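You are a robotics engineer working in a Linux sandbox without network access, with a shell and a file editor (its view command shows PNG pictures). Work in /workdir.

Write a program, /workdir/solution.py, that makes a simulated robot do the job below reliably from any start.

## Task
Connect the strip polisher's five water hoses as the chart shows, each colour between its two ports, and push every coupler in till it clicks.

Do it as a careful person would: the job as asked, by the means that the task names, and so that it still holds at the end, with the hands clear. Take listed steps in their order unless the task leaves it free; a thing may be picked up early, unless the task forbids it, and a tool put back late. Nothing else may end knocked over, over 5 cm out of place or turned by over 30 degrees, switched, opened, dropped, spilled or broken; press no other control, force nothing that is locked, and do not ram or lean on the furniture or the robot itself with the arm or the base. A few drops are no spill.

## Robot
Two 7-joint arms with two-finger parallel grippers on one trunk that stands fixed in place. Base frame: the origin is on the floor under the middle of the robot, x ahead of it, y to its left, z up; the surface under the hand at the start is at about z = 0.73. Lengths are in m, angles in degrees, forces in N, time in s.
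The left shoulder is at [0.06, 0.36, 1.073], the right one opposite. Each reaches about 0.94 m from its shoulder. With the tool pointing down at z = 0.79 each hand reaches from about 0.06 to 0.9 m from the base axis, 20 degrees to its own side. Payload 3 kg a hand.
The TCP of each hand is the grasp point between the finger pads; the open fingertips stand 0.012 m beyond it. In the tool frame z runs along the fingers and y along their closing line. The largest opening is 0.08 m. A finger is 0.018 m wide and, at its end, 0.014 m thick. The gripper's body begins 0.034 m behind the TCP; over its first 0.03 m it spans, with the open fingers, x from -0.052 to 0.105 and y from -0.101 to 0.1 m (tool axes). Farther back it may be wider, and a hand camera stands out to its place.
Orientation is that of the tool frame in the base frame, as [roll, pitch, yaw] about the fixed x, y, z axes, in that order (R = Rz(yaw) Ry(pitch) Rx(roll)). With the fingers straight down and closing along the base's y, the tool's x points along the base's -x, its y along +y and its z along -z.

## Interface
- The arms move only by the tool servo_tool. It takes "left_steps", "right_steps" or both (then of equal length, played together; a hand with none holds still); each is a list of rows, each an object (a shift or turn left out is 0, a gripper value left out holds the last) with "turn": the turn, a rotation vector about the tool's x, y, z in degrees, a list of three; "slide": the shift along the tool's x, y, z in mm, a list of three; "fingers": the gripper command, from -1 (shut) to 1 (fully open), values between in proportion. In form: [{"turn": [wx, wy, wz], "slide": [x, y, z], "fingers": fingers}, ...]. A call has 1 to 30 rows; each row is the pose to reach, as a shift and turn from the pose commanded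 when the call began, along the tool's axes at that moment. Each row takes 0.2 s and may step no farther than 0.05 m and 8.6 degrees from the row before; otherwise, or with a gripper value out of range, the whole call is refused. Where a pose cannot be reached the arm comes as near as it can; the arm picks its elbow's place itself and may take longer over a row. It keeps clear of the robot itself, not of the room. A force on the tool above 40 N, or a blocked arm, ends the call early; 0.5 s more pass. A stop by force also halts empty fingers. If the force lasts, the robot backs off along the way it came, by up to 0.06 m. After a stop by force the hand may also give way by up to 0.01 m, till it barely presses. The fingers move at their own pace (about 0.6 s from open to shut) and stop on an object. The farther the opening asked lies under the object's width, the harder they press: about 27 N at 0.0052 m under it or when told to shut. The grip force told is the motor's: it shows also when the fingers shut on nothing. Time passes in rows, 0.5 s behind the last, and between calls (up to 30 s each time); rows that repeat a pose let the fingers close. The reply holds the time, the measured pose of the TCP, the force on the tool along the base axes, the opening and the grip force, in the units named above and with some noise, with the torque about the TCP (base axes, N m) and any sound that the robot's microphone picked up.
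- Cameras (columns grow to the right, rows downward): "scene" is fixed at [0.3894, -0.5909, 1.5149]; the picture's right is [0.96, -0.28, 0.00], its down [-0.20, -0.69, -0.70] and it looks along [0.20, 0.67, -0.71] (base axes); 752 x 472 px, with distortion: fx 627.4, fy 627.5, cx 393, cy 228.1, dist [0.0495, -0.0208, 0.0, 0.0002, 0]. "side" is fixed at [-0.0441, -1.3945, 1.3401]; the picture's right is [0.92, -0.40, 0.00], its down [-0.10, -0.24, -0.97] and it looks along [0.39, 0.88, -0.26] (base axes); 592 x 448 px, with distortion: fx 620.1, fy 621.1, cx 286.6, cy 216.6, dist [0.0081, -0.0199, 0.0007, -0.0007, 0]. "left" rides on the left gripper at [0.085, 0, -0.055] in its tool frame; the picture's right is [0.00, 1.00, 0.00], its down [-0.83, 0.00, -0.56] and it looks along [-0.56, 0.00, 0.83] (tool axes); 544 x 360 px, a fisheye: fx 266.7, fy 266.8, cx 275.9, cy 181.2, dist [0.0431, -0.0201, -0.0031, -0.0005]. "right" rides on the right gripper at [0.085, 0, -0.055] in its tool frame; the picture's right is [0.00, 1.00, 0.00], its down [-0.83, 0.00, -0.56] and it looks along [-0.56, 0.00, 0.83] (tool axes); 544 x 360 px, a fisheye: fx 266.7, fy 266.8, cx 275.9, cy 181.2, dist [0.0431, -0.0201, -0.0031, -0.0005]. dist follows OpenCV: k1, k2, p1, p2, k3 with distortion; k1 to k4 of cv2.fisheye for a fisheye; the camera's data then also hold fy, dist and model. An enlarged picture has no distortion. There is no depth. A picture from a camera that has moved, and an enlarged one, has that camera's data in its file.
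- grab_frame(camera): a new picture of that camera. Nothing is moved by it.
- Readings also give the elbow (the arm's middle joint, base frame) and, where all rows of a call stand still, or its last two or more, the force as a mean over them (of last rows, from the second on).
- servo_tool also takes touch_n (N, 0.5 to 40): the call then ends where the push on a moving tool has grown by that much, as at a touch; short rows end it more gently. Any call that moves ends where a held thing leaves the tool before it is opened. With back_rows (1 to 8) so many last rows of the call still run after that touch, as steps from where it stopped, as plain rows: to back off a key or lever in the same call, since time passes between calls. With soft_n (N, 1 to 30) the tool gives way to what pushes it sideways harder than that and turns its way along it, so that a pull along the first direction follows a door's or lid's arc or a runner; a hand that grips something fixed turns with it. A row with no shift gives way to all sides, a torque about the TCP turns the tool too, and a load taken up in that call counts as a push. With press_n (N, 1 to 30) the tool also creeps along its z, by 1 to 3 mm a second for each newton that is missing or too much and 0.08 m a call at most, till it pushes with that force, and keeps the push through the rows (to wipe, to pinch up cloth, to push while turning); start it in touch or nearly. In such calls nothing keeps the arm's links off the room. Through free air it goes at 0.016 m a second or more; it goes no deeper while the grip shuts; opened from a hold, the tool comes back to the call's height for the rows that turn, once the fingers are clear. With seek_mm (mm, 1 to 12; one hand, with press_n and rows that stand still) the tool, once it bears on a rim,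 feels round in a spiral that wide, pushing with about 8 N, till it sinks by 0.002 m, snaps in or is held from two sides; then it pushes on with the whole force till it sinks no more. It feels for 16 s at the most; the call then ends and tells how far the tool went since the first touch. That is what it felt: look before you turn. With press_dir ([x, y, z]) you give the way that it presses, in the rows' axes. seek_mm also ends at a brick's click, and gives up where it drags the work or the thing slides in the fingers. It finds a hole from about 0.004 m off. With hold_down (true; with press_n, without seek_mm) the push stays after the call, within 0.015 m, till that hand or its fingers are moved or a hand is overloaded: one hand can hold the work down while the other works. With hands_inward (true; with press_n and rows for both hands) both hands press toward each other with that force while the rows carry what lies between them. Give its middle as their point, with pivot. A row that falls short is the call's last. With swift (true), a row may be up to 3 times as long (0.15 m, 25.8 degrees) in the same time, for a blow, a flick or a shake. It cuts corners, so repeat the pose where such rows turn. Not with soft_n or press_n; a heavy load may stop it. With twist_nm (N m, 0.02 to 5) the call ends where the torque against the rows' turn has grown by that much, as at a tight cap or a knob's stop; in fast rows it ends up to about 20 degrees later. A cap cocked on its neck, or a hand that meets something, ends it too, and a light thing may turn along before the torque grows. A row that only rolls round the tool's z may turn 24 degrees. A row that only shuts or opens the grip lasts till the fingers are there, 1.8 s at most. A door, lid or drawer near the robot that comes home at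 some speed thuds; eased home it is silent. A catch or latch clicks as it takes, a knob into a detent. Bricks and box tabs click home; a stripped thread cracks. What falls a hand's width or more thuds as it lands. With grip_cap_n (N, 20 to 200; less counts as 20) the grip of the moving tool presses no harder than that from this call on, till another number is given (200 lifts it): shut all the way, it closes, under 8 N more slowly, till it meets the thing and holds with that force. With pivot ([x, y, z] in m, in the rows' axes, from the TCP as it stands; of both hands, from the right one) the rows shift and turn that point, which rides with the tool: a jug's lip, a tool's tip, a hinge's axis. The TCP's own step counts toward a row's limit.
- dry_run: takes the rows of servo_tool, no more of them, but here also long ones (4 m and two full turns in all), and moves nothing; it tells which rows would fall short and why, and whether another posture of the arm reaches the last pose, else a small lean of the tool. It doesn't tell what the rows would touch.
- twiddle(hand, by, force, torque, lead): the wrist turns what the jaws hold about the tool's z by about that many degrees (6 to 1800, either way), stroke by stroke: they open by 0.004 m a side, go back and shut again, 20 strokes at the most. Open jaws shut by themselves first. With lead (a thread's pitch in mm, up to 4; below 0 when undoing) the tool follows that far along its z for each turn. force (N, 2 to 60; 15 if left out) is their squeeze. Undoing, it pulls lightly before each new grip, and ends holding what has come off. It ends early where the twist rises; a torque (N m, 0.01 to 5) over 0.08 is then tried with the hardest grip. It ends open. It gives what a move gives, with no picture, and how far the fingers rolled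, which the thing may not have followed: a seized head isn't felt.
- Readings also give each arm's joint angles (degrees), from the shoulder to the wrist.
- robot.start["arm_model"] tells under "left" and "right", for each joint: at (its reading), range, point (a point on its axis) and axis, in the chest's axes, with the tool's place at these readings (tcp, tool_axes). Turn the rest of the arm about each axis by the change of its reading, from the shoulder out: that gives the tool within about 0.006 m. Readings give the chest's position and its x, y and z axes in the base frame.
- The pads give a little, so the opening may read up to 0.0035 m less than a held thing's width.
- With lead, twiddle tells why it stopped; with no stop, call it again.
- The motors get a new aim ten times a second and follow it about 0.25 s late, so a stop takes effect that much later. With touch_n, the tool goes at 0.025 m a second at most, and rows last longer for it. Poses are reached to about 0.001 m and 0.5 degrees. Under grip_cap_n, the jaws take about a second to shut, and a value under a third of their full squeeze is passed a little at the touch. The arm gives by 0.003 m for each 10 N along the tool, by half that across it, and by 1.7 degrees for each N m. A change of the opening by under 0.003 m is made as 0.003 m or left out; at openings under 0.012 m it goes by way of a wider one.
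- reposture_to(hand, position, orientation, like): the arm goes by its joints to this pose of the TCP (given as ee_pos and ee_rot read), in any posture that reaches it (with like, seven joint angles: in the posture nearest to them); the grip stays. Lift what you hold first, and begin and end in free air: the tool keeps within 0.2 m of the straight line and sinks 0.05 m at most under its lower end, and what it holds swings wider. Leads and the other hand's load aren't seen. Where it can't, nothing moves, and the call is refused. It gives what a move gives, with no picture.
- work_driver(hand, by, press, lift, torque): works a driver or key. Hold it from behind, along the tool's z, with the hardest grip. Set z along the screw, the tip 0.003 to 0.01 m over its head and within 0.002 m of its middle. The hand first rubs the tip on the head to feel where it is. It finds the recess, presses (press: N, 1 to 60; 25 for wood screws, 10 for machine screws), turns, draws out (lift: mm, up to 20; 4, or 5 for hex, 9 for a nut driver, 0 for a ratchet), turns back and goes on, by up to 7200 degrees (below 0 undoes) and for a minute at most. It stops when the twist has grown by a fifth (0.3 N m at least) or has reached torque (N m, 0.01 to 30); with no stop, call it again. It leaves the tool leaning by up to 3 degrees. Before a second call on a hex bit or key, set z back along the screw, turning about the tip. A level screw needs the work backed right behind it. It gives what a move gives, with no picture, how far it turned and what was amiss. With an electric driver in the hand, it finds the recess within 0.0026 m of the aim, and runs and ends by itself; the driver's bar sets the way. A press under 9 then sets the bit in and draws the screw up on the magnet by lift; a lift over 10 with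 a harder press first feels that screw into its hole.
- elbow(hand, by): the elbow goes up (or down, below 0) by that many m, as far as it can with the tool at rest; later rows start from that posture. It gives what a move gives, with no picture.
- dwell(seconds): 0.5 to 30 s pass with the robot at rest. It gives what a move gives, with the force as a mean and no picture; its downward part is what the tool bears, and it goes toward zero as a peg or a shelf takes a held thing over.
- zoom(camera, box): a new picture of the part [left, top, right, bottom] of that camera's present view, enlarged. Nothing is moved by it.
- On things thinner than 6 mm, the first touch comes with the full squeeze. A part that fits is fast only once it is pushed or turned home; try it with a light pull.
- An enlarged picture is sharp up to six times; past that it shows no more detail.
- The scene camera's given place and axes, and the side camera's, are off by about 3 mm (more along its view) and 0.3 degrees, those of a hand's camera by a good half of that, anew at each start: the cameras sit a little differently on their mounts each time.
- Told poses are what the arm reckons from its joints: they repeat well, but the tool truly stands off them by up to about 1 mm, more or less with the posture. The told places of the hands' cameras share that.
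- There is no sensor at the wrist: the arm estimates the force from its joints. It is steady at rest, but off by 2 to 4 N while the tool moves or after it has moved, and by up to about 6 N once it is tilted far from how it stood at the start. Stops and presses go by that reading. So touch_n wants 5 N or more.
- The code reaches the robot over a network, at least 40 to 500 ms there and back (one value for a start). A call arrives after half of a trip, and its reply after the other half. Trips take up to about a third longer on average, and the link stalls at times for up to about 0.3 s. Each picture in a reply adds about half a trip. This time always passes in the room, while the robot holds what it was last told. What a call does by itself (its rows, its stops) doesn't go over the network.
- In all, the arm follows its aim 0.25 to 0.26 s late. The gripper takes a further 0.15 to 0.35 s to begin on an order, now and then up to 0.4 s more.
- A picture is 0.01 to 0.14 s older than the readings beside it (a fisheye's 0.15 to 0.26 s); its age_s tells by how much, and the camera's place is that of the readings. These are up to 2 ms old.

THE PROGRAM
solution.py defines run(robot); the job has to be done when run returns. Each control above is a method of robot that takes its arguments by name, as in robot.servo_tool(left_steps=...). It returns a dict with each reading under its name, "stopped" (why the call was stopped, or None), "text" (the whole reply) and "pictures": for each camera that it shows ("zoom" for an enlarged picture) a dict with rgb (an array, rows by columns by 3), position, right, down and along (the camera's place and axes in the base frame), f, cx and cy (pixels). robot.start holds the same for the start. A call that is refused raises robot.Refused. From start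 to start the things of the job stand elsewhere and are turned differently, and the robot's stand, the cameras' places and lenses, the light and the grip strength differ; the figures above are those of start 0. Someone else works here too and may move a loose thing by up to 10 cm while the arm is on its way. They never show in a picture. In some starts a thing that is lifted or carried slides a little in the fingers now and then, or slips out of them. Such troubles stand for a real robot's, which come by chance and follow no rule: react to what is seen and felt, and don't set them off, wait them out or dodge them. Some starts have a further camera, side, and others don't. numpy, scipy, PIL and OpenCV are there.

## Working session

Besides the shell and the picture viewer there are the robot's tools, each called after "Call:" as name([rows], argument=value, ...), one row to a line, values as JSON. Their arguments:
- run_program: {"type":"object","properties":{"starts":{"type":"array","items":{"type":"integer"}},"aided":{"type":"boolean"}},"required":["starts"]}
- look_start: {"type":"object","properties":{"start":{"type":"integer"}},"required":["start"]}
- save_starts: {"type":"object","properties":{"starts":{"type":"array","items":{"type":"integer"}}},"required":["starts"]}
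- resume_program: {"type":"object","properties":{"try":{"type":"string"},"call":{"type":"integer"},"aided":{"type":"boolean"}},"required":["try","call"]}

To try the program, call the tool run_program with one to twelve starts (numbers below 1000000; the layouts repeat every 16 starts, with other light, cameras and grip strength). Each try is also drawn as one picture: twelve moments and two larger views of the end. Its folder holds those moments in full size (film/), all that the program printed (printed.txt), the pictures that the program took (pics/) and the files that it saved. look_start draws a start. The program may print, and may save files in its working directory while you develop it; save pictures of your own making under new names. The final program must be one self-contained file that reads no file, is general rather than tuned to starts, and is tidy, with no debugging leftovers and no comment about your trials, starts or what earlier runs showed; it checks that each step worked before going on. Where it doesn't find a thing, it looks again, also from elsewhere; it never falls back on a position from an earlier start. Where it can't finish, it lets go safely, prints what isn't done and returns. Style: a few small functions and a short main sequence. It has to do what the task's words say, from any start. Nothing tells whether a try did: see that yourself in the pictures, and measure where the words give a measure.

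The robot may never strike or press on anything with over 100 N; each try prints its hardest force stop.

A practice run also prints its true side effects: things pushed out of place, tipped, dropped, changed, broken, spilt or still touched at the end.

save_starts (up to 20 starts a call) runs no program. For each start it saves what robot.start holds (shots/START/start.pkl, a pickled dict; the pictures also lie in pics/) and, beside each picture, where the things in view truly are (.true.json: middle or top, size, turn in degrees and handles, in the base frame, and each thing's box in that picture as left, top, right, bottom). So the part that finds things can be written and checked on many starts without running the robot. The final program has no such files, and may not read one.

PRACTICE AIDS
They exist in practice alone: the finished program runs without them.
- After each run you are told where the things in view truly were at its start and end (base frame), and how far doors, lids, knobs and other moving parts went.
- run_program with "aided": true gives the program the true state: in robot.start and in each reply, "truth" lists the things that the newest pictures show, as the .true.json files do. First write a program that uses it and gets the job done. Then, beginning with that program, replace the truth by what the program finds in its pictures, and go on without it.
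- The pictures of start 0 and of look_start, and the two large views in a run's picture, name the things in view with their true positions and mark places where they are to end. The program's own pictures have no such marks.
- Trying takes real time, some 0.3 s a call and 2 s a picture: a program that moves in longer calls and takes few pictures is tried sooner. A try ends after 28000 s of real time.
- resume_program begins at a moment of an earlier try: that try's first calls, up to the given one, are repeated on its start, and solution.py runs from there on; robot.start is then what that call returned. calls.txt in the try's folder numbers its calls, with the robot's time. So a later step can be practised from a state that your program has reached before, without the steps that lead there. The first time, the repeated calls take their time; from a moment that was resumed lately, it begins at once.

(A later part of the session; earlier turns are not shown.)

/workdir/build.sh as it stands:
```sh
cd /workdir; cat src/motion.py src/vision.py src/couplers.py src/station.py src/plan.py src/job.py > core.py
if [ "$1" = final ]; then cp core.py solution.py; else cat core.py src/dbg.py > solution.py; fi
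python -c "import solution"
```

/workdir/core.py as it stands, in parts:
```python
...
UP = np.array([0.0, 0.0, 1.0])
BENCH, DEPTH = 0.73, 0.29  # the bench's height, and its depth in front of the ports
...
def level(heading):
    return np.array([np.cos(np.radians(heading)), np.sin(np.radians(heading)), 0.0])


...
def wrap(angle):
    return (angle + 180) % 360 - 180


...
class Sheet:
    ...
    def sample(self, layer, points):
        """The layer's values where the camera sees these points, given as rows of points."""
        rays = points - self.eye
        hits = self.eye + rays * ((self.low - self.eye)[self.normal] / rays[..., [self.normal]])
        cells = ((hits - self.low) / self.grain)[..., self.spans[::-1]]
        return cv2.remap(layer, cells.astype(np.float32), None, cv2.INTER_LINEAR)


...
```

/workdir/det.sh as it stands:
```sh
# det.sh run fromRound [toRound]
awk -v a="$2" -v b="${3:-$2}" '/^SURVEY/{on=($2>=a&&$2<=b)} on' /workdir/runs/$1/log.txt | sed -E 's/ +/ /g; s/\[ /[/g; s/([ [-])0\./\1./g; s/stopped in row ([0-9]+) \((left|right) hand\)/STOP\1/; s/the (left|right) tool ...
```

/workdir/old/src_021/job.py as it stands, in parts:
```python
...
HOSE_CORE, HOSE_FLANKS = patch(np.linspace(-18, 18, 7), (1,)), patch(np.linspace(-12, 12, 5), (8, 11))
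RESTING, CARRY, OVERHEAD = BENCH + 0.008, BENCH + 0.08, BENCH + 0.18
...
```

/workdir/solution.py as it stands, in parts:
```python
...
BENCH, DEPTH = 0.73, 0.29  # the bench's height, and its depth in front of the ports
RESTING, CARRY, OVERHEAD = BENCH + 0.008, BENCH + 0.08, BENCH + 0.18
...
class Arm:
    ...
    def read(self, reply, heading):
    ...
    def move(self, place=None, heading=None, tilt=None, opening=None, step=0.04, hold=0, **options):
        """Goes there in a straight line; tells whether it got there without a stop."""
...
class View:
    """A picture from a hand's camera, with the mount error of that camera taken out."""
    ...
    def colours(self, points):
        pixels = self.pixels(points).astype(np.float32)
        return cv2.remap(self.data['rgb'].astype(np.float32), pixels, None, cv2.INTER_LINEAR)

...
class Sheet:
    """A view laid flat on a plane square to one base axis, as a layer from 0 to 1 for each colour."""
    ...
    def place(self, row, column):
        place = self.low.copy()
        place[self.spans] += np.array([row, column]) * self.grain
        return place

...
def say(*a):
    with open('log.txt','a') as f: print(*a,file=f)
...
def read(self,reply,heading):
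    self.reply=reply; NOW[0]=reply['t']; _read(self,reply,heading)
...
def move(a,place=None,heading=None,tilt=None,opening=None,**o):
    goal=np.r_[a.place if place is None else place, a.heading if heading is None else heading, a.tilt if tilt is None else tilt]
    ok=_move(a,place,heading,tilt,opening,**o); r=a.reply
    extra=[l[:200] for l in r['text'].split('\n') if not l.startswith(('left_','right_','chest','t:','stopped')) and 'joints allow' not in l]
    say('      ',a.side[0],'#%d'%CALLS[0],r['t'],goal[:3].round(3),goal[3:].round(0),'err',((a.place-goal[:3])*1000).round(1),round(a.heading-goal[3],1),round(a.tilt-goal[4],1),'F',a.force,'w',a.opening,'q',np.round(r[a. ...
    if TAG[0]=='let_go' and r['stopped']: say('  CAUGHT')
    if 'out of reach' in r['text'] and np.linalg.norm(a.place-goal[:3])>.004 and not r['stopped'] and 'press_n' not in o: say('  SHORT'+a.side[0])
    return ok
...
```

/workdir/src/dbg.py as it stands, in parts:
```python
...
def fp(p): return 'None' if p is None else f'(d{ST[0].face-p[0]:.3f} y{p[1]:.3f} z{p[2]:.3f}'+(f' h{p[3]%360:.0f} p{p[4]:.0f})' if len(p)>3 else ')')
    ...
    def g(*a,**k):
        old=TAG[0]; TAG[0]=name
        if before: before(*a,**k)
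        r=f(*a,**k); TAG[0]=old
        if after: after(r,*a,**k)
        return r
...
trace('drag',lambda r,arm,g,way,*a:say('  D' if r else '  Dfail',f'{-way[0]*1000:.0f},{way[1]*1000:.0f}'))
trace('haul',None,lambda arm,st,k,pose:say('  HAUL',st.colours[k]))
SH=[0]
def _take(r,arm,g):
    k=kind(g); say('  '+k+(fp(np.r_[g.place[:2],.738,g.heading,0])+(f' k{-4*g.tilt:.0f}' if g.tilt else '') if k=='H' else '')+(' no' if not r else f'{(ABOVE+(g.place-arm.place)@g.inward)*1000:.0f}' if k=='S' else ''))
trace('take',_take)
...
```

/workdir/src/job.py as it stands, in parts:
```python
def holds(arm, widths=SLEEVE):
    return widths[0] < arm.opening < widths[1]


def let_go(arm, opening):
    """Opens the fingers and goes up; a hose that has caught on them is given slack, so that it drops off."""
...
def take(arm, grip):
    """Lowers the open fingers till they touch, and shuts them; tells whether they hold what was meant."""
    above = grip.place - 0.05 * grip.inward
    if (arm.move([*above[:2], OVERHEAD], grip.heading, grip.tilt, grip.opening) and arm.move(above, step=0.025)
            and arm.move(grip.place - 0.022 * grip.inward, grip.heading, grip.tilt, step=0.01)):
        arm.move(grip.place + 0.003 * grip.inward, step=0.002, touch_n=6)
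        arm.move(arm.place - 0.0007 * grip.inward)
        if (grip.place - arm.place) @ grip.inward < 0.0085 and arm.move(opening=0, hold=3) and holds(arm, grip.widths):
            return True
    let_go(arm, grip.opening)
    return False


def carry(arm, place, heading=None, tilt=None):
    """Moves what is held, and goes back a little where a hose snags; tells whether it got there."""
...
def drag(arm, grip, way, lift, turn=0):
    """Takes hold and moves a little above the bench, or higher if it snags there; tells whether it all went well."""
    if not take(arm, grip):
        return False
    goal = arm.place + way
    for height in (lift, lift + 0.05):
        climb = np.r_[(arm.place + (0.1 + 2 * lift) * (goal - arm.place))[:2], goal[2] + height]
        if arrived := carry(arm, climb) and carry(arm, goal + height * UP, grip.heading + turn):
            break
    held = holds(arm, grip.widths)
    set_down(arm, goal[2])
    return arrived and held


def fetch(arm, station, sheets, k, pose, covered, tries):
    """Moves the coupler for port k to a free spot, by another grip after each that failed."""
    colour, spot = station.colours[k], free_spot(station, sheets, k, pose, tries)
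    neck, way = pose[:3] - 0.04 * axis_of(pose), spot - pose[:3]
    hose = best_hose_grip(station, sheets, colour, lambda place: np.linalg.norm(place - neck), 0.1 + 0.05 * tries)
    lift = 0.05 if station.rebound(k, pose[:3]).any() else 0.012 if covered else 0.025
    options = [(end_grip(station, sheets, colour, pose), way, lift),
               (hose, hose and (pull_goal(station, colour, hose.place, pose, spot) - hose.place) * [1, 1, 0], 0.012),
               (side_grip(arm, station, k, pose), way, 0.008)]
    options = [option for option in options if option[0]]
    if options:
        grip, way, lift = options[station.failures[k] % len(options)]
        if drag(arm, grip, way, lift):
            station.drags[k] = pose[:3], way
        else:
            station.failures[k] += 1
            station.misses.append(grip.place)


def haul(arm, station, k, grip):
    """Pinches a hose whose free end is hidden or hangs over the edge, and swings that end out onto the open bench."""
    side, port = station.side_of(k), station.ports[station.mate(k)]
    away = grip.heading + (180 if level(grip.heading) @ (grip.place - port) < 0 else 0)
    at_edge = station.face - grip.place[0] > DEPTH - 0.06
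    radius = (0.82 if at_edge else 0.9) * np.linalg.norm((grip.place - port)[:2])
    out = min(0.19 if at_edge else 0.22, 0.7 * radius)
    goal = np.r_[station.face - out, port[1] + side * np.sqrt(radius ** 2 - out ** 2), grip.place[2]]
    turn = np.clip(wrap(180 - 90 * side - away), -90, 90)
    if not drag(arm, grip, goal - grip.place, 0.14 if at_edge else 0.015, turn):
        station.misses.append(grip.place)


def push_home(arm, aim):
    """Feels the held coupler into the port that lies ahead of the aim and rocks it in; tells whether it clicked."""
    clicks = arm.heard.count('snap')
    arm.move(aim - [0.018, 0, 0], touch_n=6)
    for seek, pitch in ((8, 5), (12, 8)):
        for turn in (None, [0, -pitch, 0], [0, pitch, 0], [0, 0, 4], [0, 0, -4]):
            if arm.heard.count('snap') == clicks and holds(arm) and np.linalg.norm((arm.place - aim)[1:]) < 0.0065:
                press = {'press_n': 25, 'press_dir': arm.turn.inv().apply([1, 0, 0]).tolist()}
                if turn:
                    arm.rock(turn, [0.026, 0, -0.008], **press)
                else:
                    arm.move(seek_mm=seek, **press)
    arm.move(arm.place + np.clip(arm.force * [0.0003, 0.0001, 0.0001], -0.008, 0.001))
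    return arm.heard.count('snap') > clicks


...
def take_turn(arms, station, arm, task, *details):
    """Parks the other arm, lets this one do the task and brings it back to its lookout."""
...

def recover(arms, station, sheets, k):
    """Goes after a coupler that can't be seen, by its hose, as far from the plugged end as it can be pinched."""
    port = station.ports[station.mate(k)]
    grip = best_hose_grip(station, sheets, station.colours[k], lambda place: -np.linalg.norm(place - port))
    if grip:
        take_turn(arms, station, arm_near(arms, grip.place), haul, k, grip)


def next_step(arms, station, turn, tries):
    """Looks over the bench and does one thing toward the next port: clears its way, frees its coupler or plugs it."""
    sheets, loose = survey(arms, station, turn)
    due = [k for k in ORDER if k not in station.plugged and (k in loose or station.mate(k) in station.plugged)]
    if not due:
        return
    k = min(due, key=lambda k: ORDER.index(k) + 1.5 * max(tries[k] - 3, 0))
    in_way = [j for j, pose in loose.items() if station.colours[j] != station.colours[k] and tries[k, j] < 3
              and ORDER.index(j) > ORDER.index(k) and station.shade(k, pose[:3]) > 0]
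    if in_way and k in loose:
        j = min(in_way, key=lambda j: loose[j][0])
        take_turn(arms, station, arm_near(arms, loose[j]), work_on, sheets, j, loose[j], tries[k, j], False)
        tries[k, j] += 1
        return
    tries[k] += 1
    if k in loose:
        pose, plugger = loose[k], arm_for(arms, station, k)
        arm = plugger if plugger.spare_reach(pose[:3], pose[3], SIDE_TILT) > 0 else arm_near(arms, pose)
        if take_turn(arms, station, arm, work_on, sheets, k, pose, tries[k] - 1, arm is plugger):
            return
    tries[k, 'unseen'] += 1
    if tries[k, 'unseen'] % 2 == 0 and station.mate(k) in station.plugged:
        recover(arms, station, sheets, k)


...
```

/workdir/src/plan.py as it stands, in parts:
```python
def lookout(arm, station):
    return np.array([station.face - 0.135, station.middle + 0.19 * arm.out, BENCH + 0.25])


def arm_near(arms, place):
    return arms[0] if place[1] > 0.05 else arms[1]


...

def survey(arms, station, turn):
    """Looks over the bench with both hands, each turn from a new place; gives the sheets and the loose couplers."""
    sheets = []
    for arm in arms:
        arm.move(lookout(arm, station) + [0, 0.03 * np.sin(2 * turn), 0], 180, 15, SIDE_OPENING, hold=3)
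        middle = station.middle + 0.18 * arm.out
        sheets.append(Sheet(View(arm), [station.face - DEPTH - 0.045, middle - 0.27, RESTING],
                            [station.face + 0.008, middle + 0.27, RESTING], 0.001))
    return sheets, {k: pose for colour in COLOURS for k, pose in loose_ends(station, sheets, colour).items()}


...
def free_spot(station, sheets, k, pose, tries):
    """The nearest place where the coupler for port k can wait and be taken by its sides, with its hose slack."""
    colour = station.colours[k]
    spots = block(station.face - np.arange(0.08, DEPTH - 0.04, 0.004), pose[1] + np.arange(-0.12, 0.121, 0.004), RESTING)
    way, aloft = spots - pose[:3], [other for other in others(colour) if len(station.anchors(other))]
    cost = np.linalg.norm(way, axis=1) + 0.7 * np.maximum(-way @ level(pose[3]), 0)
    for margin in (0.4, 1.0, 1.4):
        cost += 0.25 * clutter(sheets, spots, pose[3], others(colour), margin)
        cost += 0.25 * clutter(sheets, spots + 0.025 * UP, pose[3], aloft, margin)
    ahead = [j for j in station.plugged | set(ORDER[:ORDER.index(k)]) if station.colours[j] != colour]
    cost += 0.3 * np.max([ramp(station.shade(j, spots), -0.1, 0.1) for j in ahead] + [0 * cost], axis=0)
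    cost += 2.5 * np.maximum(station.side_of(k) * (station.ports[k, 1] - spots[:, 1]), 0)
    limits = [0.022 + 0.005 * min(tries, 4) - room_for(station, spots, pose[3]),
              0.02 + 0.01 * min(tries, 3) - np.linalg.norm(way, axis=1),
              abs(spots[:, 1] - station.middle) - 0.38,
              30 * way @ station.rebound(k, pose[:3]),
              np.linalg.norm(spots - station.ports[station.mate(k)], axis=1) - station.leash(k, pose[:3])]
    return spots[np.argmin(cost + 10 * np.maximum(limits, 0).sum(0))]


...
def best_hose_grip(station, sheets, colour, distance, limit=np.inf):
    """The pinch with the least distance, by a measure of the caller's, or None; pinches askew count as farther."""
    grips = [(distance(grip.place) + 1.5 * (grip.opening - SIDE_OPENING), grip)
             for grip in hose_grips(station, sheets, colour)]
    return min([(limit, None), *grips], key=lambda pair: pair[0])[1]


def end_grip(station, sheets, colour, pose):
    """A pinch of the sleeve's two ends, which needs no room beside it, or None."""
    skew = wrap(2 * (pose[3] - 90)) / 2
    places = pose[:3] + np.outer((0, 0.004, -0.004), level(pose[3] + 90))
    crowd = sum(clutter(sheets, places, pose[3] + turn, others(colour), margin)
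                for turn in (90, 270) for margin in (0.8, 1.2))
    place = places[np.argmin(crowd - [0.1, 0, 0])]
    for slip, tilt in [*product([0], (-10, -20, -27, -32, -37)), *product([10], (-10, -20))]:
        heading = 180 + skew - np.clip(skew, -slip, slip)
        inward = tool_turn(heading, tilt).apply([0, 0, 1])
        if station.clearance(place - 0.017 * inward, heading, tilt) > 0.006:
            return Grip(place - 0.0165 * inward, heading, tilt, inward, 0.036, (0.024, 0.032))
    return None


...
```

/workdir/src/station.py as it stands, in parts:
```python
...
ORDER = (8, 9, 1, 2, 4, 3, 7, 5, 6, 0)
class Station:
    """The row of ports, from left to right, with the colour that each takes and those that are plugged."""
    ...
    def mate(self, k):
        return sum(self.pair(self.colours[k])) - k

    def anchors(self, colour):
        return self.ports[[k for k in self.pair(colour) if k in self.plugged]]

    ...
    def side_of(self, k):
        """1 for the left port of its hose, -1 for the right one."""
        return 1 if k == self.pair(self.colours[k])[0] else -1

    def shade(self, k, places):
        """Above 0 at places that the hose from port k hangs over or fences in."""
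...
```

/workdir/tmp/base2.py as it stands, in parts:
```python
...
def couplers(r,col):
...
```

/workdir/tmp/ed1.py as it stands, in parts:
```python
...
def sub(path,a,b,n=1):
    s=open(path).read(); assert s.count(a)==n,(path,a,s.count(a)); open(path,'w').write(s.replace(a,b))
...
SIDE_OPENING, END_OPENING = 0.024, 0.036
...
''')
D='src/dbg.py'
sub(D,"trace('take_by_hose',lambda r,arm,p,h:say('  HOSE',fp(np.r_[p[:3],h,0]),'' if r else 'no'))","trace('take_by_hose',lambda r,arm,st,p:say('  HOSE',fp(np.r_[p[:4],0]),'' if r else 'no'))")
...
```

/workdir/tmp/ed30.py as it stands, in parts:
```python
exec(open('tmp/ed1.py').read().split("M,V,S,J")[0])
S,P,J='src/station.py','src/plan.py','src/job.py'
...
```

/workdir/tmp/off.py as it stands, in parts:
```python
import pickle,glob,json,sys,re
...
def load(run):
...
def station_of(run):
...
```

```bash
cd /workdir && cat src/exp5.py; cat tmp/map.py; sed -n '438,443p' runs/025_start73/calls.txt | cut -c1-150
```

```text
def run(robot):
    arms=[Arm(robot,'left'),Arm(robot,'right')]; arm=arms[1]
    st=Station(np.c_[[.728]*10,np.array([.454,.385,.295,.251,.207,.163,.067,.004,-.081,-.166])+.05,[.782]*10],'black blue blue red yellow green black green red yellow'.split())
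    dr=robot.dry_run; say(robot.start['right_joint angles'],robot.start['left_ee_pos'])
    class R:
        def dry_run(s,**k):
            r=dr(**k); say(r['text'][:260]); return r
    arm.robot=R()
    for k,p in ((8,[.578,-.17,.738,269,0]),):
        say(k,p); find_route(arm,st,k,np.array(p))
# map.py run [cols] [rounds a:b] [grain]
exec(open('/workdir/tmp/off.py').read())
def maps(run,sl,g):
    V=[v for v in load(run) if v.tag=='survey']; st=station_of(run); ims=[]
    X,Y=np.meshgrid(np.arange(st.face+.03,st.face-.36,-g),np.arange(st.middle+.44,st.middle-.44,-g),indexing='ij'); P=np.dstack([X,Y,X*0+.74])
    prs=[(V[i],V[i+1]) for i in range(len(V)-1) if V[i].side=='left' and V[i+1].side=='right']
    for i,(a,b) in list(enumerate(prs))[sl]:
        im=np.where((Y>st.middle)[...,None],a.colours(P)/a.grey,b.colours(P)/b.grey)
        im=np.clip(im*140,0,255).astype(np.uint8)[:,:,::-1].copy(); im[-1]=0; im[:,-1]=0
        cv2.putText(im,f'{run[4:]} {i}',(3,im.shape[0]-5),0,.45,(0,255,255),1); ims.append(im)
    return ims
cols=int(sys.argv[1]); g=.88*cols/1380; ims=[]
for a in sys.argv[2:]:
    run,_,s=a.partition('@'); ims+=maps(run,slice(*[int(x) if x else None for x in s.split(':')]) if s else slice(None),g)
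H=min(i.shape[0] for i in ims); W=min(i.shape[1] for i in ims); ims=[i[:H,:W] for i in ims]
while len(ims)%cols: ims.append(ims[0]*0)
cv2.imwrite('/workdir/tmp/a.png',np.vstack([np.hstack(ims[i:i+cols]) for i in range(0,len(ims),cols)]))
438 937.7 s servo_tool
439 937.8 s grab_frame
440 939.4 s servo_tool
441 939.5 s grab_frame
442 943.2 s reposture_to
443 945.4 s servo_tool
```

```bash
cd /workdir && cat > tmp/ed31.py <<'E'
exec(open('tmp/ed1.py').read().split("M,V,S,J")[0])
S,P,J='src/station.py','src/plan.py','src/job.py'
sub(P,'''def survey(arms, station, turn):
    """Looks over the bench with both hands, each turn from a new place; gives the sheets and the loose couplers."""
    sheets = []
    for arm in arms:
        arm.move(lookout(arm, station) + [0, 0.03 * np.sin(2 * turn), 0], 180, 15, SIDE_OPENING, hold=3)
        middle = station.middle + 0.18 * arm.out
        sheets.append(Sheet(View(arm), [station.face - DEPTH - 0.045, middle - 0.27, RESTING],
                            [station.face + 0.008, middle + 0.27, RESTING], 0.001))
    return''','''def look_down(arm, station, y):
    """The sheet of the bench as it is seen from above at this y."""
    arm.move(lookout(arm, station) * [1, 0, 1] + [0, y, 0], 180, 15, SIDE_OPENING, hold=3)
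    return Sheet(View(arm), [station.face - DEPTH - 0.045, y - 0.28, RESTING],
                 [station.face + 0.008, y + 0.28, RESTING], 0.001)


def survey(arms, station, turn):
    """Looks over the bench with both hands, each turn from a new place; gives the sheets and the loose couplers."""
    sheets = [look_down(arm, station, lookout(arm, station)[1] + 0.03 * np.sin(2 * turn)) for arm in arms]
    return''')
sub(P,'''def end_grip(station''','''def outer_grip(station, sheets, k):
    """The pinch of the hose for port k that is farthest from its plugged end, or None."""
    port = station.ports[station.mate(k)]
    return best_hose_grip(station, sheets, station.colours[k], lambda place: -np.linalg.norm(place - port))


def end_grip(station''')
sub(P,'''    limits = [0.022 + 0.005''','''    if not len(station.anchors(colour)):
        cost += 3 * np.maximum(station.face - spots[:, 0] - (DEPTH - 0.09), 0)
    limits = [0.022 + 0.005''')
sub(J,'''    side, port = station.side_of(k), station.ports[station.mate(k)]
    away =''','''    side, port = station.side_of(k), station.ports[station.mate(k)]
    grip = outer_grip(station, [look_down(arm, station, grip.place[1])], k) or grip
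    away =''')
sub(J,"radius = (0.82 if at_edge else 0.9)","radius = (0.68 if at_edge else 0.9)")
sub(J,"0.14 if at_edge else 0.015, turn)","0.2 if at_edge else 0.015, turn)")
sub(J,"(0.1 + 2 * lift)","(0.1 + 3.5 * lift)")
sub(J,'''def recover(arms, station, sheets, k):
    """Goes after a coupler that can't be seen, by its hose, as far from the plugged end as it can be pinched."""
    port = station.ports[station.mate(k)]
    grip = best_hose_grip(station, sheets, station.colours[k], lambda place: -np.linalg.norm(place - port))
    if grip:
        take_turn(arms, station, arm_near(arms, grip.place), haul, k, grip)
''','''def hinders(station, k, j, pose):
    """Whether the coupler for port j would be fenced in, or be pushed off the bench, if port k were plugged now."""
    if j == station.mate(k):
        return station.face - pose[0] > DEPTH - 0.06
    return ORDER.index(j) > ORDER.index(k) and station.shade(k, pose[:3]) > 0
''')
sub(J,'''    in_way = [j for j, pose in loose.items() if station.colours[j] != station.colours[k] and tries[k, j] < 3
              and ORDER.index(j) > ORDER.index(k) and station.shade(k, pose[:3]) > 0]
''','''    in_way = [j for j, pose in loose.items() if tries[k, j] < 3 and hinders(station, k, j, pose)]
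''')
sub(J,'''    if tries[k, 'unseen'] % 2 == 0 and station.mate(k) in station.plugged:
        recover(arms, station, sheets, k)
''','''    grip = tries[k, 'unseen'] % 2 == 0 and station.mate(k) in station.plugged and outer_grip(station, sheets, k)
    if grip:
        take_turn(arms, station, arm_near(arms, grip.place), haul, k, grip)
''')
E
python tmp/ed31.py && cat > tmp/mkres.py <<'E'
# mkres.py RUN plugged : solution.py that resumes with the station of that run
import sys,pickle,subprocess
exec(open('/workdir/tmp/off.py').read())
run,pl=sys.argv[1],sys.argv[2]
st=station_of(run); V=load(run)
m={v.side:(v.mount.tolist(),v.grey.tolist()) for v in V}
subprocess.run('sh build.sh',shell=True,cwd='/workdir')
open('/workdir/solution.py','a').write(f'''
def find_station(arms):
    st=Station(np.array({st.ports.tolist()}),{st.colours}); st.plugged={{{pl}}}
    for a in arms: a.mount,a.grey=map(np.array,{m}[a.side])
    say('PORTS',(st.face,st.ports[:,1].round(3),st.ports[:,2].round(3))); say('CHART')
    return st
ROUNDS={sys.argv[3]}
''')
E
python tmp/mkres.py 025_start73 1,2,3,4,5,6,7,8,9 8 && tail -8 solution.py | cut -c1-150
```

```text
    say('END',NOW[0],ST[0] and sorted(ST[0].plugged)); print('END',NOW[0],ST[0] and len(ST[0].plugged))

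def find_station(arms):
    st=Station(np.array([[0.7275, 0.455, 0.782], [0.7275, 0.387, 0.782], [0.7275, 0.297, 0.782], [0.7275, 0.253, 0.782], [0.7275, 0.209, 0.782], [0.72
    for a in arms: a.mount,a.grey=map(np.array,{'left': ([-7.676575249414527e-05, 0.001452744431623489, -0.0030741592351584738, -0.0003764331767287543
    say('PORTS',(st.face,st.ports[:,1].round(3),st.ports[:,2].round(3))); say('CHART')
    return st
ROUNDS=8
```

Call:
resume_program(try="025_start73", call=441)

```text
start 73: the program ran to its end; ended at 1100 s after 90 calls; force stops 2, the hardest at 40 N; side effects: none; picture: runs/026_start73/film.png
truly, at the start (base frame, m): blue hose middle [0.68, 0.161, 0.738]; blue coupler middle [0.714, 0.314, 0.738], turned 169.0 degrees; blue coupler middle [0.647, 0.006, 0.738], turned -15.0 degrees; yellow hose middle [0.667, 0.121, 0.734]; yellow coupler middle [0.692, 0.391, 0.738], turned -14.0 degrees; yellow coupler middle [0.644, -0.15, 0.738], turned -12.0 degrees; red hose middle [0.591, 0.069, 0.734]; red coupler middle [0.583, 0.322, 0.738], turned -1.0 degrees; red coupler middle [0.597, -0.183, 0.738], turned 0.0 degrees; black hose middle [0.505, 0.111, 0.734]; black coupler middle [0.478, 0.392, 0.738], turned 0.0 degrees; black coupler middle [0.532, -0.171, 0.738], turned 1.0 degrees; green hose middle [0.481, 0.074, 0.734]; green coupler middle [0.469, 0.256, 0.738], turned -1.0 degrees; green coupler middle [0.495, -0.108, 0.738], turned -2.0 degrees
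truly, at the end (base frame, m): blue hose middle [0.632, 0.343, 0.775]; blue coupler middle [0.716, 0.386, 0.782], turned 88.0 degrees; blue coupler middle [0.716, 0.296, 0.782], turned 90.0 degrees; yellow hose middle [0.615, 0.019, 0.757]; yellow coupler middle [0.716, 0.208, 0.782], turned -31.0 degrees; yellow coupler middle [0.716, -0.165, 0.782], turned -124.0 degrees; red hose middle [0.616, 0.085, 0.756]; red coupler middle [0.716, 0.251, 0.782], turned -66.0 degrees; red coupler middle [0.716, -0.08, 0.782], turned -148.0 degrees; black hose middle [0.485, 0.104, 0.688]; black coupler middle [0.382, 0.129, 0.465], turned -20.0 degrees; black coupler middle [0.716, 0.068, 0.772], turned -175.0 degrees; green hose middle [0.623, 0.083, 0.772]; green coupler middle [0.716, 0.164, 0.782], turned -91.0 degrees; green coupler middle [0.716, 0.005, 0.782], turned -105.0 degrees; slotted rail middle [0.483, 0.72, 0.742], turned -89.0 degrees
Not done: the black hose is not plugged into port 1, counted from the left.
END 1099.5 9
```

```bash
cd /workdir && cat > d2.sh <<'E'
sh /workdir/det.sh "$@" | grep -v '\[180. 15.\]' | sed -E 's/ q \[[^]]*\]//; s/stops so far.*//; s/: the force on the tool changed.*/ touch/; s/ #[0-9]+//'
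E
sh d2.sh 026_start73 0 8 200 | head -90
```

```text
SURVEY 0 t942.7 plugged [1, 2, 3, 4, 5, 6, 7, 8, 9] 
SURVEY 1 t947.1 plugged [1, 2, 3, 4, 5, 6, 7, 8, 9] 
 HAUL black
 l 955.8 [.459 .106 .91 ] [170. .] err [-.4 -.4 .7] .2 -.2 F [-.8 -.5 .3] w .0242 
 l 957.4 [.459 .106 .792] [170. -.] err [-1.1 -.9 -.1] .0 .5 F [-2.8 -.9 .3] w .0242 
 l 958.6 [.459 .106 .764] [170. .] err [.3 .4 -.6] -.2 -.1 F [-2.1 . 1.2] w .0242 
 l 961.8 [.459 .106 .739] [170. -.] err [.2 -.1 2.8] -.1 .0 F [-3.3 .7 4.6] w .0239 touch_n 
 l 962.6 [.459 .106 .743] [170. -.] err [. . -.7] .0 .0 F [-3.5 .9 4.9] w .0239 
 FORCE#17
 l 963.8 [.459 .106 .742] [170. -.] err [1. -.3 .2] .3 .0 F [-2.4 -.4 1.2] w .0053 STOP1: the force on the tool passed its limit at 40 N (the readings 
 l 965.4 [.46 .106 .742] [170. -.] err [. . .] .0 .0 F [-3. -.2 1. ] w .0242 
 l 968.2 [.46 .106 .797] [170. -.] err [-.5 .3 -.4] .0 .0 F [-1.4 -.4 .1] w .0242 touch_n 
 l 973.4 [.459 .106 .91 ] [170. -.] err [-.3 .1 . ] .0 .1 F [-1.3 -.4 2.1] w .0704 touch_n 
 H(d0.269 y0.106 z0.738 h170 p0) no
 Dfail -140,94
 l 974.6 [.558 .106 .93 ] [170. .] err [.9 .3 .6] .0 .1 F [-.3 .5 1.2] w .0704 
SURVEY 2 t981.5 plugged [1, 2, 3, 4, 5, 6, 7, 8, 9] 
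SURVEY 3 t985.7 plugged [1, 2, 3, 4, 5, 6, 7, 8, 9] 
 HAUL black
 l 994.1 [.479 .103 .91 ] [160. .] err [.3 .3 -.2] .2 -.4 F [-1.6 .1 .8] w .0239 
 l 995.7 [.479 .103 .792] [160. -.] err [-. -.5 -.1] .0 .0 F [-1.3 -.1 1. ] w .0239 
 l 996.9 [.479 .103 .764] [160. .] err [-. .1 -.1] .2 .3 F [-.7 -.5 .9] w .0239 
 l 1000.4 [.479 .103 .739] [160. .] err [.3 -.1 3.1] -.0 -.1 F [-.3 . -.2] w .0239 touch_n STOP13 touch
 l 1001.3 [.479 .102 .743] [160. .] err [. .2 -.6] -.0 .0 F [-.9 -.2 -.1] w .0239 
 l 1002.8 [.479 .103 .743] [160. .] err [. -.1 . ] .0 -.0 F [-1.2 .1 . ] w .0 
 l 1004.0 [.479 .103 .743] [160. .] err [. . .] .0 .0 F [-1.2 .2 . ] w .0239 
 l 1006.8 [.479 .103 .798] [160. .] err [-.8 .2 .7] .0 .0 F [-1.4 -1. -.7] w .0239 touch_n 
 l 1011.9 [.478 .103 .91 ] [160. .] err [-.2 -.3 -.8] -.5 -.1 F [-1.5 -.6 -.1] w .0704 touch_n 
 H(d0.249 y0.103 z0.738 h160 p0) no
 Dfail -129,87
 l 1013.1 [.558 .102 .93 ] [160. .] err [.8 .3 .2] -.0 .2 F [-.9 . 1.5] w .0704 
SURVEY 4 t1021.5 plugged [1, 2, 3, 4, 5, 6, 7, 8, 9] 
SURVEY 5 t1026.1 plugged [1, 2, 3, 4, 5, 6, 7, 8, 9] 
 HAUL black
 l 1034.4 [.497 .095 .91 ] [150. .] err [-.3 .2 .7] .2 -.2 F [-1.6 -1.6 -.5] w .0244 
 l 1036.0 [.497 .095 .792] [150. -.] err [.3 -.6 -.8] -.3 .1 F [-1.1 -1.2 1.2] w .0244 
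 l 1037.2 [.497 .095 .764] [150. .] err [-.8 .2 -.7] -.2 -.1 F [-1.4 -.2 .6] w .0244 
 l 1040.6 [.497 .095 .739] [150. -.] err [-. .6 3.1] .4 .1 F [-2.8 .1 1.2] w .0244 touch_n STOP13 touch
 l 1041.4 [.496 .095 .743] [150. -.] err [.1 . -.7] .0 .0 F [-2.8 .1 1.3] w .0244 
 l 1042.8 [.497 .095 .743] [150. -.] err [. .1 .7] -.0 -.1 F [-1.8 . .3] w .0 
 l 1044.1 [.497 .095 .743] [150. -.] err [. -.2 .1] .0 .1 F [-2.2 .4 .4] w .0239 
 l 1047.0 [.497 .095 .798] [150. -.] err [.2 .2 -.5] .0 .0 F [-.3 .8 2.5] w .0239 touch_n 
 l 1052.0 [.497 .095 .91 ] [150. -.] err [.5 .5 .1] -.1 -.2 F [-1. -1.5 1.3] w .0706 touch_n 
 H(d0.231 y0.095 z0.738 h150 p0) no
 Dfail -120,86
 l 1053.1 [.558 .096 .93 ] [150. -.] err [. . .5] .0 .1 F [-2.3 .2 -.1] w .0706 
SURVEY 6 t1061.8 plugged [1, 2, 3, 4, 5, 6, 7, 8, 9] 
SURVEY 7 t1066.7 plugged [1, 2, 3, 4, 5, 6, 7, 8, 9] 
 HAUL black
 l 1075.4 [.515 .087 .91 ] [150. .] err [-.7 .1 .3] -.2 .1 F [-.7 -.2 2.3] w .0246 
 l 1077.0 [.515 .087 .792] [150. .] err [1.3 -.9 .1] .1 -.1 F [-.9 .2 1. ] w .0246 
 l 1078.2 [.515 .087 .764] [150. .] err [-.6 -.1 -.2] -.1 -.0 F [-1.4 1.1 1.4] w .0246 
 l 1081.7 [.515 .087 .739] [150. -.] err [-.3 .6 2.7] .0 .0 F [-2.5 -.5 1.3] w .0246 touch_n STOP13 touch
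 l 1082.5 [.514 .087 .743] [150. -.] err [.1 .1 -.7] .0 .0 F [-2.6 -.5 1.4] w .0246 
 l 1084.1 [.514 .087 .742] [150. -.] err [.1 .2 1.1] .0 .0 F [-2.5 -.8 1.1] w .0 
 l 1085.7 [.514 .088 .743] [150. -.] err [. . .] .0 .0 F [-2.4 -.8 1.1] w .0239 
 l 1088.5 [.514 .088 .798] [150. -.] err [. -.5 -.4] .0 .0 F [-2.4 -.1 .6] w .0239 touch_n 
 l 1093.6 [.514 .087 .91 ] [150. -.] err [. .7 -.2] .5 -.1 F [-1.7 .6 -.5] w .0706 touch_n 
 H(d0.213 y0.087 z0.738 h150 p0) no
 Dfail -78,119
 l 1094.6 [.558 .088 .93 ] [150. -.] err [.6 .5 .1] .0 .1 F [-1.4 .1 .5] w .0706 
END 1099.5 [1, 2, 3, 4, 5, 6, 7, 8, 9]
```

View /workdir/runs/026_start73/film.png

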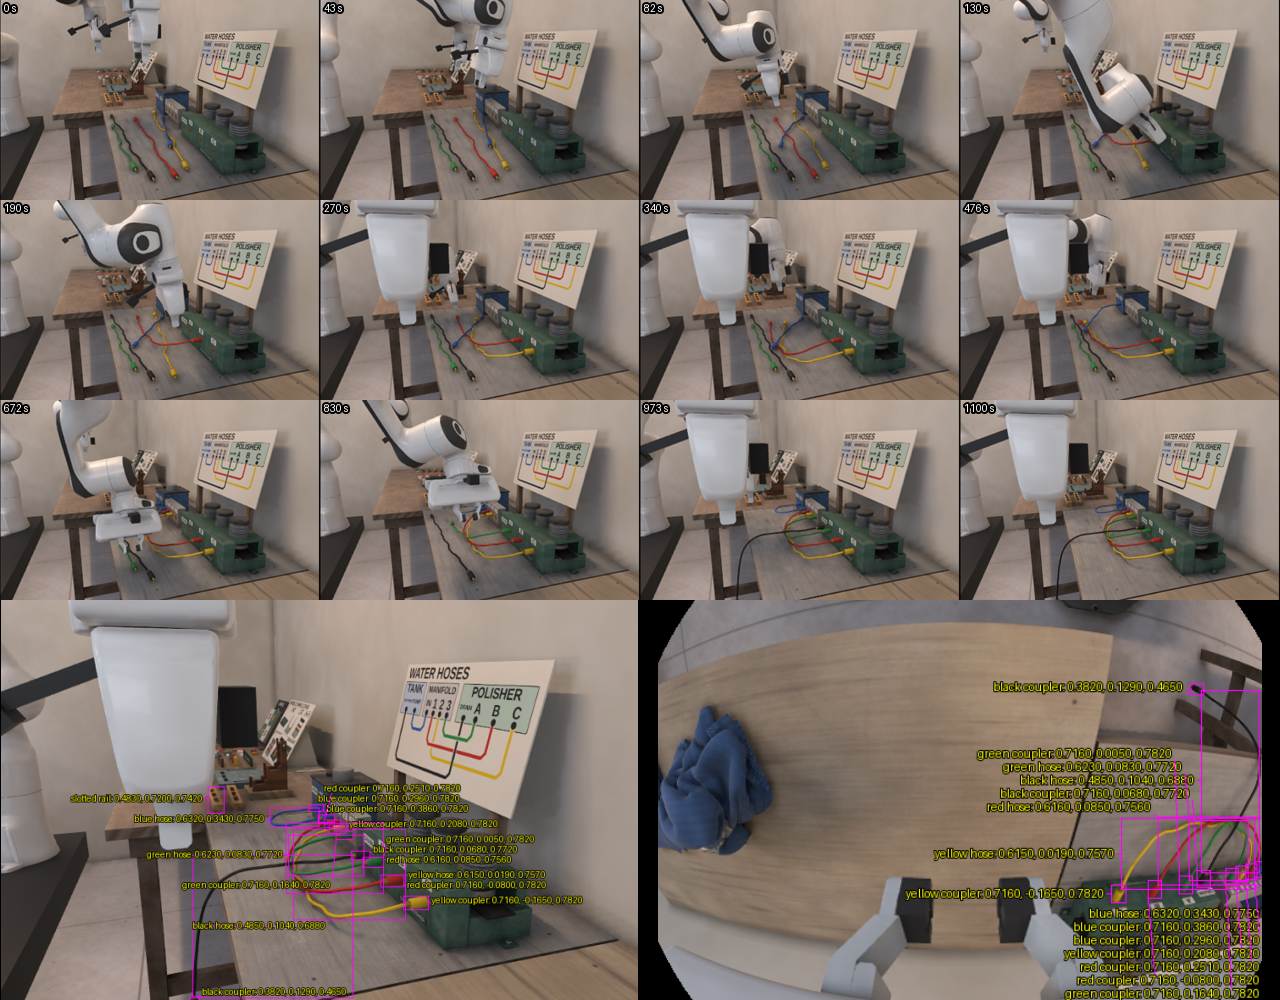

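```bash
cd /workdir && cat > tmp/ed32.py <<'E'
exec(open('tmp/ed1.py').read().split("M,V,S,J")[0])
S,P,J='src/station.py','src/plan.py','src/job.py'
sub(J,'''        if (grip.place - arm.place) @ grip.inward < 0.0085 and arm.move(opening=0, hold=3) and holds(arm, grip.widths):
            return True
''','''        low_enough = (grip.place - arm.place) @ grip.inward < 0.0085
        if low_enough and any(arm.move(opening=0, hold=3) for _ in range(2)) and holds(arm, grip.widths):
            return True
''')
sub(P,'''def end_grip(station''','''def raised(grip, eye, sheets, colour):
    """Moves a pinch up its line of sight to where the other views show the hose too, as it may arch off the bench."""
    shares = np.linspace(0, 0.2, 21)
    places = grip.place + np.outer(shares, eye - grip.place)
    points = places[:, None] - 0.005 * UP + 0.5 * HOSE_CORE @ [level(grip.heading), level(grip.heading + 90)]
    seen = sum(sheet.sample(sheet.layers[colour], points).mean(1) for sheet in sheets)
    return grip._replace(place=places[np.argmax(seen - 2 * shares)])


def end_grip(station''')
sub(J,'''def haul(arm, station, k, grip):''','''def haul(arm, station, sheets, k, grip):''')
sub(J,'''    grip = outer_grip(station, [look_down(arm, station, grip.place[1])], k) or grip
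''','''    sheet = look_down(arm, station, grip.place[1])
    if not (seen := outer_grip(station, [sheet], k)):
        return
    grip = raised(seen, sheet.eye, sheets, station.colours[k])
''')
sub(J,"np.sqrt(radius ** 2 - out ** 2), grip.place[2]]","np.sqrt(radius ** 2 - out ** 2), seen.place[2]]")
sub(J,'''turn):
        station.misses.append(grip.place)''','''turn):
        station.misses.append(seen.place)''')
sub(J,"haul, k, grip)","haul, sheets, k, grip)")
sub('src/dbg.py',"lambda arm,st,k,pose:say('  HAUL'","lambda arm,st,sh,k,pose:say('  HAUL'")
sub('src/dbg.py',"np.r_[g.place[:2],.738,g.heading,0]","np.r_[g.place-.0045*UP,g.heading,0]")
E
python tmp/ed32.py && python tmp/mkres.py 025_start73 1,2,3,4,5,6,7,8,9 8
```

```text
(no output)
```

Call:
resume_program(try="025_start73", call=441)

```text
start 73: the program ran to its end; ended at 1258 s after 167 calls; force stops 0; side effects: none; picture: runs/027_start73/film.png
truly, at the start (base frame, m): blue hose middle [0.68, 0.161, 0.738]; blue coupler middle [0.714, 0.314, 0.738], turned 169.0 degrees; blue coupler middle [0.647, 0.006, 0.738], turned -15.0 degrees; yellow hose middle [0.667, 0.121, 0.734]; yellow coupler middle [0.692, 0.391, 0.738], turned -14.0 degrees; yellow coupler middle [0.644, -0.15, 0.738], turned -12.0 degrees; red hose middle [0.591, 0.069, 0.734]; red coupler middle [0.583, 0.322, 0.738], turned -1.0 degrees; red coupler middle [0.597, -0.183, 0.738], turned 0.0 degrees; black hose middle [0.505, 0.111, 0.734]; black coupler middle [0.478, 0.392, 0.738], turned 0.0 degrees; black coupler middle [0.532, -0.171, 0.738], turned 1.0 degrees; green hose middle [0.481, 0.074, 0.734]; green coupler middle [0.469, 0.256, 0.738], turned -1.0 degrees; green coupler middle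 [0.495, -0.108, 0.738], turned -2.0 degrees
truly, at the end (base frame, m): blue hose middle [0.632, 0.343, 0.775]; blue coupler middle [0.716, 0.386, 0.782], turned 88.0 degrees; blue coupler middle [0.716, 0.296, 0.782], turned 90.0 degrees; yellow hose middle [0.616, 0.019, 0.755]; yellow coupler middle [0.716, 0.208, 0.781], turned -12.0 degrees; yellow coupler middle [0.716, -0.165, 0.782], turned -128.0 degrees; red hose middle [0.617, 0.086, 0.753]; red coupler middle [0.716, 0.252, 0.781], turned -56.0 degrees; red coupler middle [0.716, -0.08, 0.782], turned -147.0 degrees; black hose middle [0.447, 0.074, 0.477]; black coupler middle [0.441, 0.085, 0.2], turned 176.0 degrees; black coupler middle [0.437, 0.08, 0.754], turned 4.0 degrees; green hose middle [0.623, 0.083, 0.77]; green coupler middle [0.716, 0.164, 0.782], turned -89.0 degrees; green coupler middle [0.716, 0.005, 0.782], turned -109.0 degrees; slotted rail middle [0.483, 0.72, 0.742], turned -89.0 degrees
Not done: the black hose is not plugged into port 1, counted from the left.
Not done: the black hose is not plugged into port 7, counted from the left.
END 1258.2 8
```

```bash
cd /workdir && sh d2.sh 027_start73 0 8 150 | grep -vE 'w \.02[34]. *$' | head -70
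```

```text
SURVEY 0 t942.7 plugged [1, 2, 3, 4, 5, 6, 7, 8, 9] 
SURVEY 1 t947.2 plugged [1, 2, 3, 4, 5, 6, 7, 8, 9] 
 HAUL black
 l 961.6 [.46 .106 .746] [170. .] err [-. .1 -.1] -.0 -.2 F [-2.3 . . ] w .0242 touch_n 
 l 963.9 [.46 .106 .747] [170. -.] err [. .1 . ] .0 .1 F [-2.2 .9 -.2] w .0051 
 H(d0.268 y0.106 z0.744 h170 p0)
 l 974.0 [.571 .181 .941] [170. .] err [-.1 -1.2 -1. ] -.1 -.0 F [-1.7 -2. -3.9] w .0051 touch_n 
 l 976.8 [.599 .199 .941] [90. .] err [-.9 .5 .3] .1 .1 F [. -2. -3.5] w .0051 touch_n 
 l 992.9 [.598 .2 .739] [90. .] err [.5 .4 11.2] -.0 .1 F [.9 2.7 2.5] w .0053 touch_n STOP8: the force on the tool cha
 l 993.7 [.598 .2 .751] [90. .] err [-.8 -.3 . ] .1 .0 F [.5 1.7 1.4] w .0053 
 l 997.7 [.597 .2 .805] [90. .] err [-.2 .3 . ] .1 -.2 F [-3.4 -1.4 -.4] w .0242 touch_n 
 l 1002.9 [.597 .2 .91 ] [90. -.] err [1.9 -3.4 -4.9] .4 -.0 F [2.5 -6.1 -4. ] w .0697 touch_n STOP3: the force on the 
 CAUGHT
 l 1004.5 [.609 .173 .905] [91. -.] err [-1.7 2.4 1.8] -.3 .3 F [-1.3 -.7 .2] w .0704 touch_n 
 l 1005.3 [.607 .176 .91 ] [90. .] err [-.1 .2 -.8] .0 .0 F [-.8 .2 -.4] w .0704 touch_n 
 D -139,93
 l 1006.3 [.558 .176 .93 ] [90. .] err [1.2 -.7 -3.3] -.0 -.1 F [2.9 -2.6 -5.2] w .0697 
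SURVEY 2 t1014.5 plugged [1, 2, 3, 4, 5, 6, 7, 8, 9] 
SURVEY 3 t1018.7 plugged [1, 2, 3, 4, 5, 6, 7, 8, 9] 
 HAUL black
 l 1032.6 [.463 .139 .762] [160. -.] err [.4 .4 -.6] -.1 .0 F [-.5 -.1 .8] w .0239 touch_n 
 l 1034.8 [.464 .14 .761] [160. -.] err [-.8 -.1 .3] .1 -.0 F [-.3 -1. .3] w .0053 
 H(d0.264 y0.139 z0.760 h160 p0)
 l 1044.0 [.57 .189 .939] [160. -.] err [.6 -1.2 -.9] -.1 .2 F [1.1 -2.7 -4.3] w .0053 touch_n 
 l 1046.4 [.597 .201 .939] [90. -.] err [.5 .2 .5] .2 .2 F [.6 -2.7 -1.6] w .0053 touch_n 
 l 1062.3 [.597 .202 .737] [90. .] err [.5 -.1 12.9] -.3 -.2 F [-.3 -.7 2.6] w .0053 touch_n STOP7: the force on the to
 l 1063.1 [.598 .201 .751] [90. -.] err [-.8 .4 -.6] .0 .0 F [-.2 -.8 1.9] w .0053 
 l 1067.2 [.597 .201 .805] [90. -1.] err [.4 -.1 .8] .0 .1 F [-1.9 -.3 1.2] w .0246 touch_n 
 l 1072.1 [.597 .201 .91 ] [90. -1.] err [.3 -1.9 -8.7] .3 .4 F [.8 -5.3 -4.7] w .0695 touch_n STOP3: the force on the t
 CAUGHT
 l 1073.8 [.601 .175 .901] [90. -.] err [-.8 1.6 .4] -.2 -.3 F [-.4 -.3 1. ] w .0697 touch_n 
 l 1074.8 [.6 .176 .91 ] [90. -.] err [.3 -.3 -.6] .1 -.1 F [-.1 -1. -.9] w .0697 touch_n 
 D -134,62
 POP 1074.8
 l 1075.9 [.558 .176 .93 ] [90. -1.] err [.1 .1 .8] -.1 -.1 F [-1.9 .3 .7] w .0697 heard: pop 
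 SEAT out [6]
SURVEY 4 t1114.7 plugged [1, 2, 3, 4, 5, 7, 8, 9] 0bla(d0.069 y0.127 z0.738 h334 p0) 6bla(d0.068 y0.102 z0.738 h342 p0)
 I r black (d0.077 y0.119 z0.758 h337 p-2) r13 
 r 1125.2 [.646 .12 .91 ] [337. 33.] err [-1.6 15.4 -2.3] -103.8 -21.8 F [1.4 1.3 .1] w .0235 right hand out of reach, 
 SHORTr
 r 1127.6 [.647 .14 .963] [233. 11.] err [-3.7 -3.6 -45.4] .0 .0 F [1. .9 .1] w .0235 touch_n right hand out of reach, a
 SHORTr
 r 1129.1 [.643 .136 .91 ] [233. 11.] err [-.1 -.1 . ] .0 .1 F [1.1 1. .2] w .0702 touch_n 
 S no
 I r black (d0.077 y0.118 z0.760 h339 p-9) r15 
 r 1142.1 [.563 .139 .739] [160. -.] err [-. .4 10.6] .0 -.0 F [1.7 .7 2.3] w .0239 touch_n STOP11: the force on the tool
 r 1144.7 [.562 .138 .75 ] [160. -.] err [. .2 -.1] .0 .0 F [1.7 1.2 .3] w .0 
 r 1149.2 [.562 .139 .806] [160. -.] err [.6 -1.2 -.6] .0 .0 F [.8 .4 .4] w .0239 touch_n 
 r 1154.0 [.563 .138 .91 ] [160. -.] err [-.3 1.2 -.4] .0 .0 F [-.1 .4 -.1] w .0706 touch_n 
 H(d0.165 y0.139 z0.738 h160 p0) no
 Dfail 70,-50
 r 1154.8 [.558 .139 .93 ] [160. -.] err [.3 -.5 -.3] .0 .0 F [.9 .7 . ] w .0706 
SURVEY 5 t1161.5 plugged [1, 2, 3, 4, 5, 7, 8, 9] 0bla(d0.077 y0.125 z0.738 h333 p0) 6bla(d0.074 y0.100 z0.738 h337 p0)
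 I r black (d0.084 y0.114 z0.760 h337 p-4) r15 
 r 1180.5 [.637 .117 .765] [337. 31.] err [.1 -.3 -.4] .0 -.1 F [.2 -1.7 .9] w .0244 touch_n 
 r 1183.1 [.637 .116 .765] [337. 31.] err [. . .] .0 .0 F [.1 -1.6 .7] w .0152 
 S4
 r 1185.2 [.634 .112 .8 ] [337. 31.] err [-.6 -. .3] .0 .0 F [1.3 -.5 -.7] w .0152 touch_n 
 r 1187.9 [.602 .068 .81 ] [337. 35.] err [.7 .1 .2] .0 -.3 F [1.6 -.1 -.8] w .0152 touch_n 
 r 1190.5 [.653 .068 .81 ] [360. 35.] err [-1.3 -.2 .4] -.2 .5 F [.5 -1. -.5] w .0152 touch_n 
 r 1192.9 [.678 .068 .776] [360. 35.] err [-1.4 .8 -.5] -.2 -.4 F [-4.8 .8 -1.3] w .0152 touch_n 
 r 1194.5 [.71 .068 .776] [360. 35.] err [-15.4 -.3 -.2] -.1 .1 F [-2.3 -.7 .9] w .0152 touch_n STOP1: the force on the
 r 1202.8 [.694 .068 .776] [360. 35.] err [7.9 .9 7.6] .2 -.8 F [-2.1 1.2 .4] w .0152 seek_mm press_n STOP1: it sank an
 r 1203.7 [.701 .069 .784] [360. 34.] err [.6 -.1 -. ] -.1 .0 F [-1.3 1.1 -.1] w .0152 
 PUSH False -26 1 7 n1
 r 1205.3 [.653 .069 .784] [360. 34.] err [-.1 .1 -.2] .1 -.3 F [1.9 -.1 1. ] w .0152 
 r 1208.2 [.602 .068 .81 ] [337. 35.] err [-.5 .3 . ] .2 .1 F [1.1 -.4 -.2] w .0152 touch_n 
 r 1212.2 [.519 .066 .783] [337. 35.] err [.6 -.2 -.3] -.3 .1 F [1.3 -.8 1. ] w .0152 touch_n 
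 r 1215.7 [.52 .066 .744] [336. 35.] err [-.2 .1 4.3] .0 .0 F [1. -.1 1.5] w .0152 touch_n STOP13: the force on the t
 r 1216.5 [.52 .066 .749] [336. 35.] err [-.2 -.2 .3] .0 -.1 F [1.1 . .2] w .0152 
```

```bash
cd /workdir && cp -r src old/src_027 && cat > tmp/ed33.py <<'E'
exec(open('tmp/ed1.py').read().split("M,V,S,J")[0])
S,P,J='src/station.py','src/plan.py','src/job.py'
s=open(J).read(); a=s.index('def haul('); b=s.index('def push_home')
s=s[:a]+'''def sweep(arm, station, k, grip):
    """Brings up a hose that hangs over the edge: the shut fingers push it along the bench, and it slides round them."""
    side = station.side_of(k)
    start = np.array([station.face - DEPTH + 0.03, grip.place[1] - 0.06 * side, BENCH + 0.01])
    if arm.move([*start[:2], OVERHEAD], 180, 0, 0) and arm.move(start + 0.035 * UP, step=0.025):
        arm.move(start, step=0.002, touch_n=6)
        arm.move(arm.place + 0.003 * UP)
        carry(arm, [station.face - 0.19, station.ports[k, 1] + 0.06 * side, arm.place[2]])
    arm.move(arm.place - [0.01, 0.02 * side, 0])
    let_go(arm, 0)


def haul(arm, station, k, grip):
    """Pinches a hose whose free end is hidden, and swings that end out onto the open bench."""
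    side, port = station.side_of(k), station.ports[station.mate(k)]
    away = grip.heading + (180 if level(grip.heading) @ (grip.place - port) < 0 else 0)
    radius = 0.9 * np.linalg.norm((grip.place - port)[:2])
    out = min(0.22, 0.7 * radius)
    goal = np.r_[station.face - out, port[1] + side * np.sqrt(radius ** 2 - out ** 2), grip.place[2]]
    if not drag(arm, grip, goal - grip.place, 0.015, np.clip(wrap(180 - 90 * side - away), -90, 90)):
        station.misses.append(grip.place)


'''+s[b:]
open(J,'w').write(s)
sub(J,'''        take_turn(arms, station, arm_near(arms, grip.place), haul, sheets, k, grip)
''','''        task = sweep if station.face - grip.place[0] > DEPTH - 0.06 else haul
        take_turn(arms, station, arm_near(arms, grip.place), task, k, grip)
''')
sub(J,"(0.1 + 3.5 * lift)","(0.1 + 2 * lift)")
sub('src/dbg.py',"lambda arm,st,sh,k,pose:say('  HAUL',st.colours[k]))","lambda arm,st,k,pose:say('  HAUL',st.colours[k]))\ntrace('sweep',None,lambda arm,st,k,g:say('  SWEEP',st.colours[k],fp(g.place)))")
E
python tmp/ed33.py && python tmp/mkres.py 025_start73 1,2,3,4,5,6,7,8,9 6
```

```text
(no output)
```

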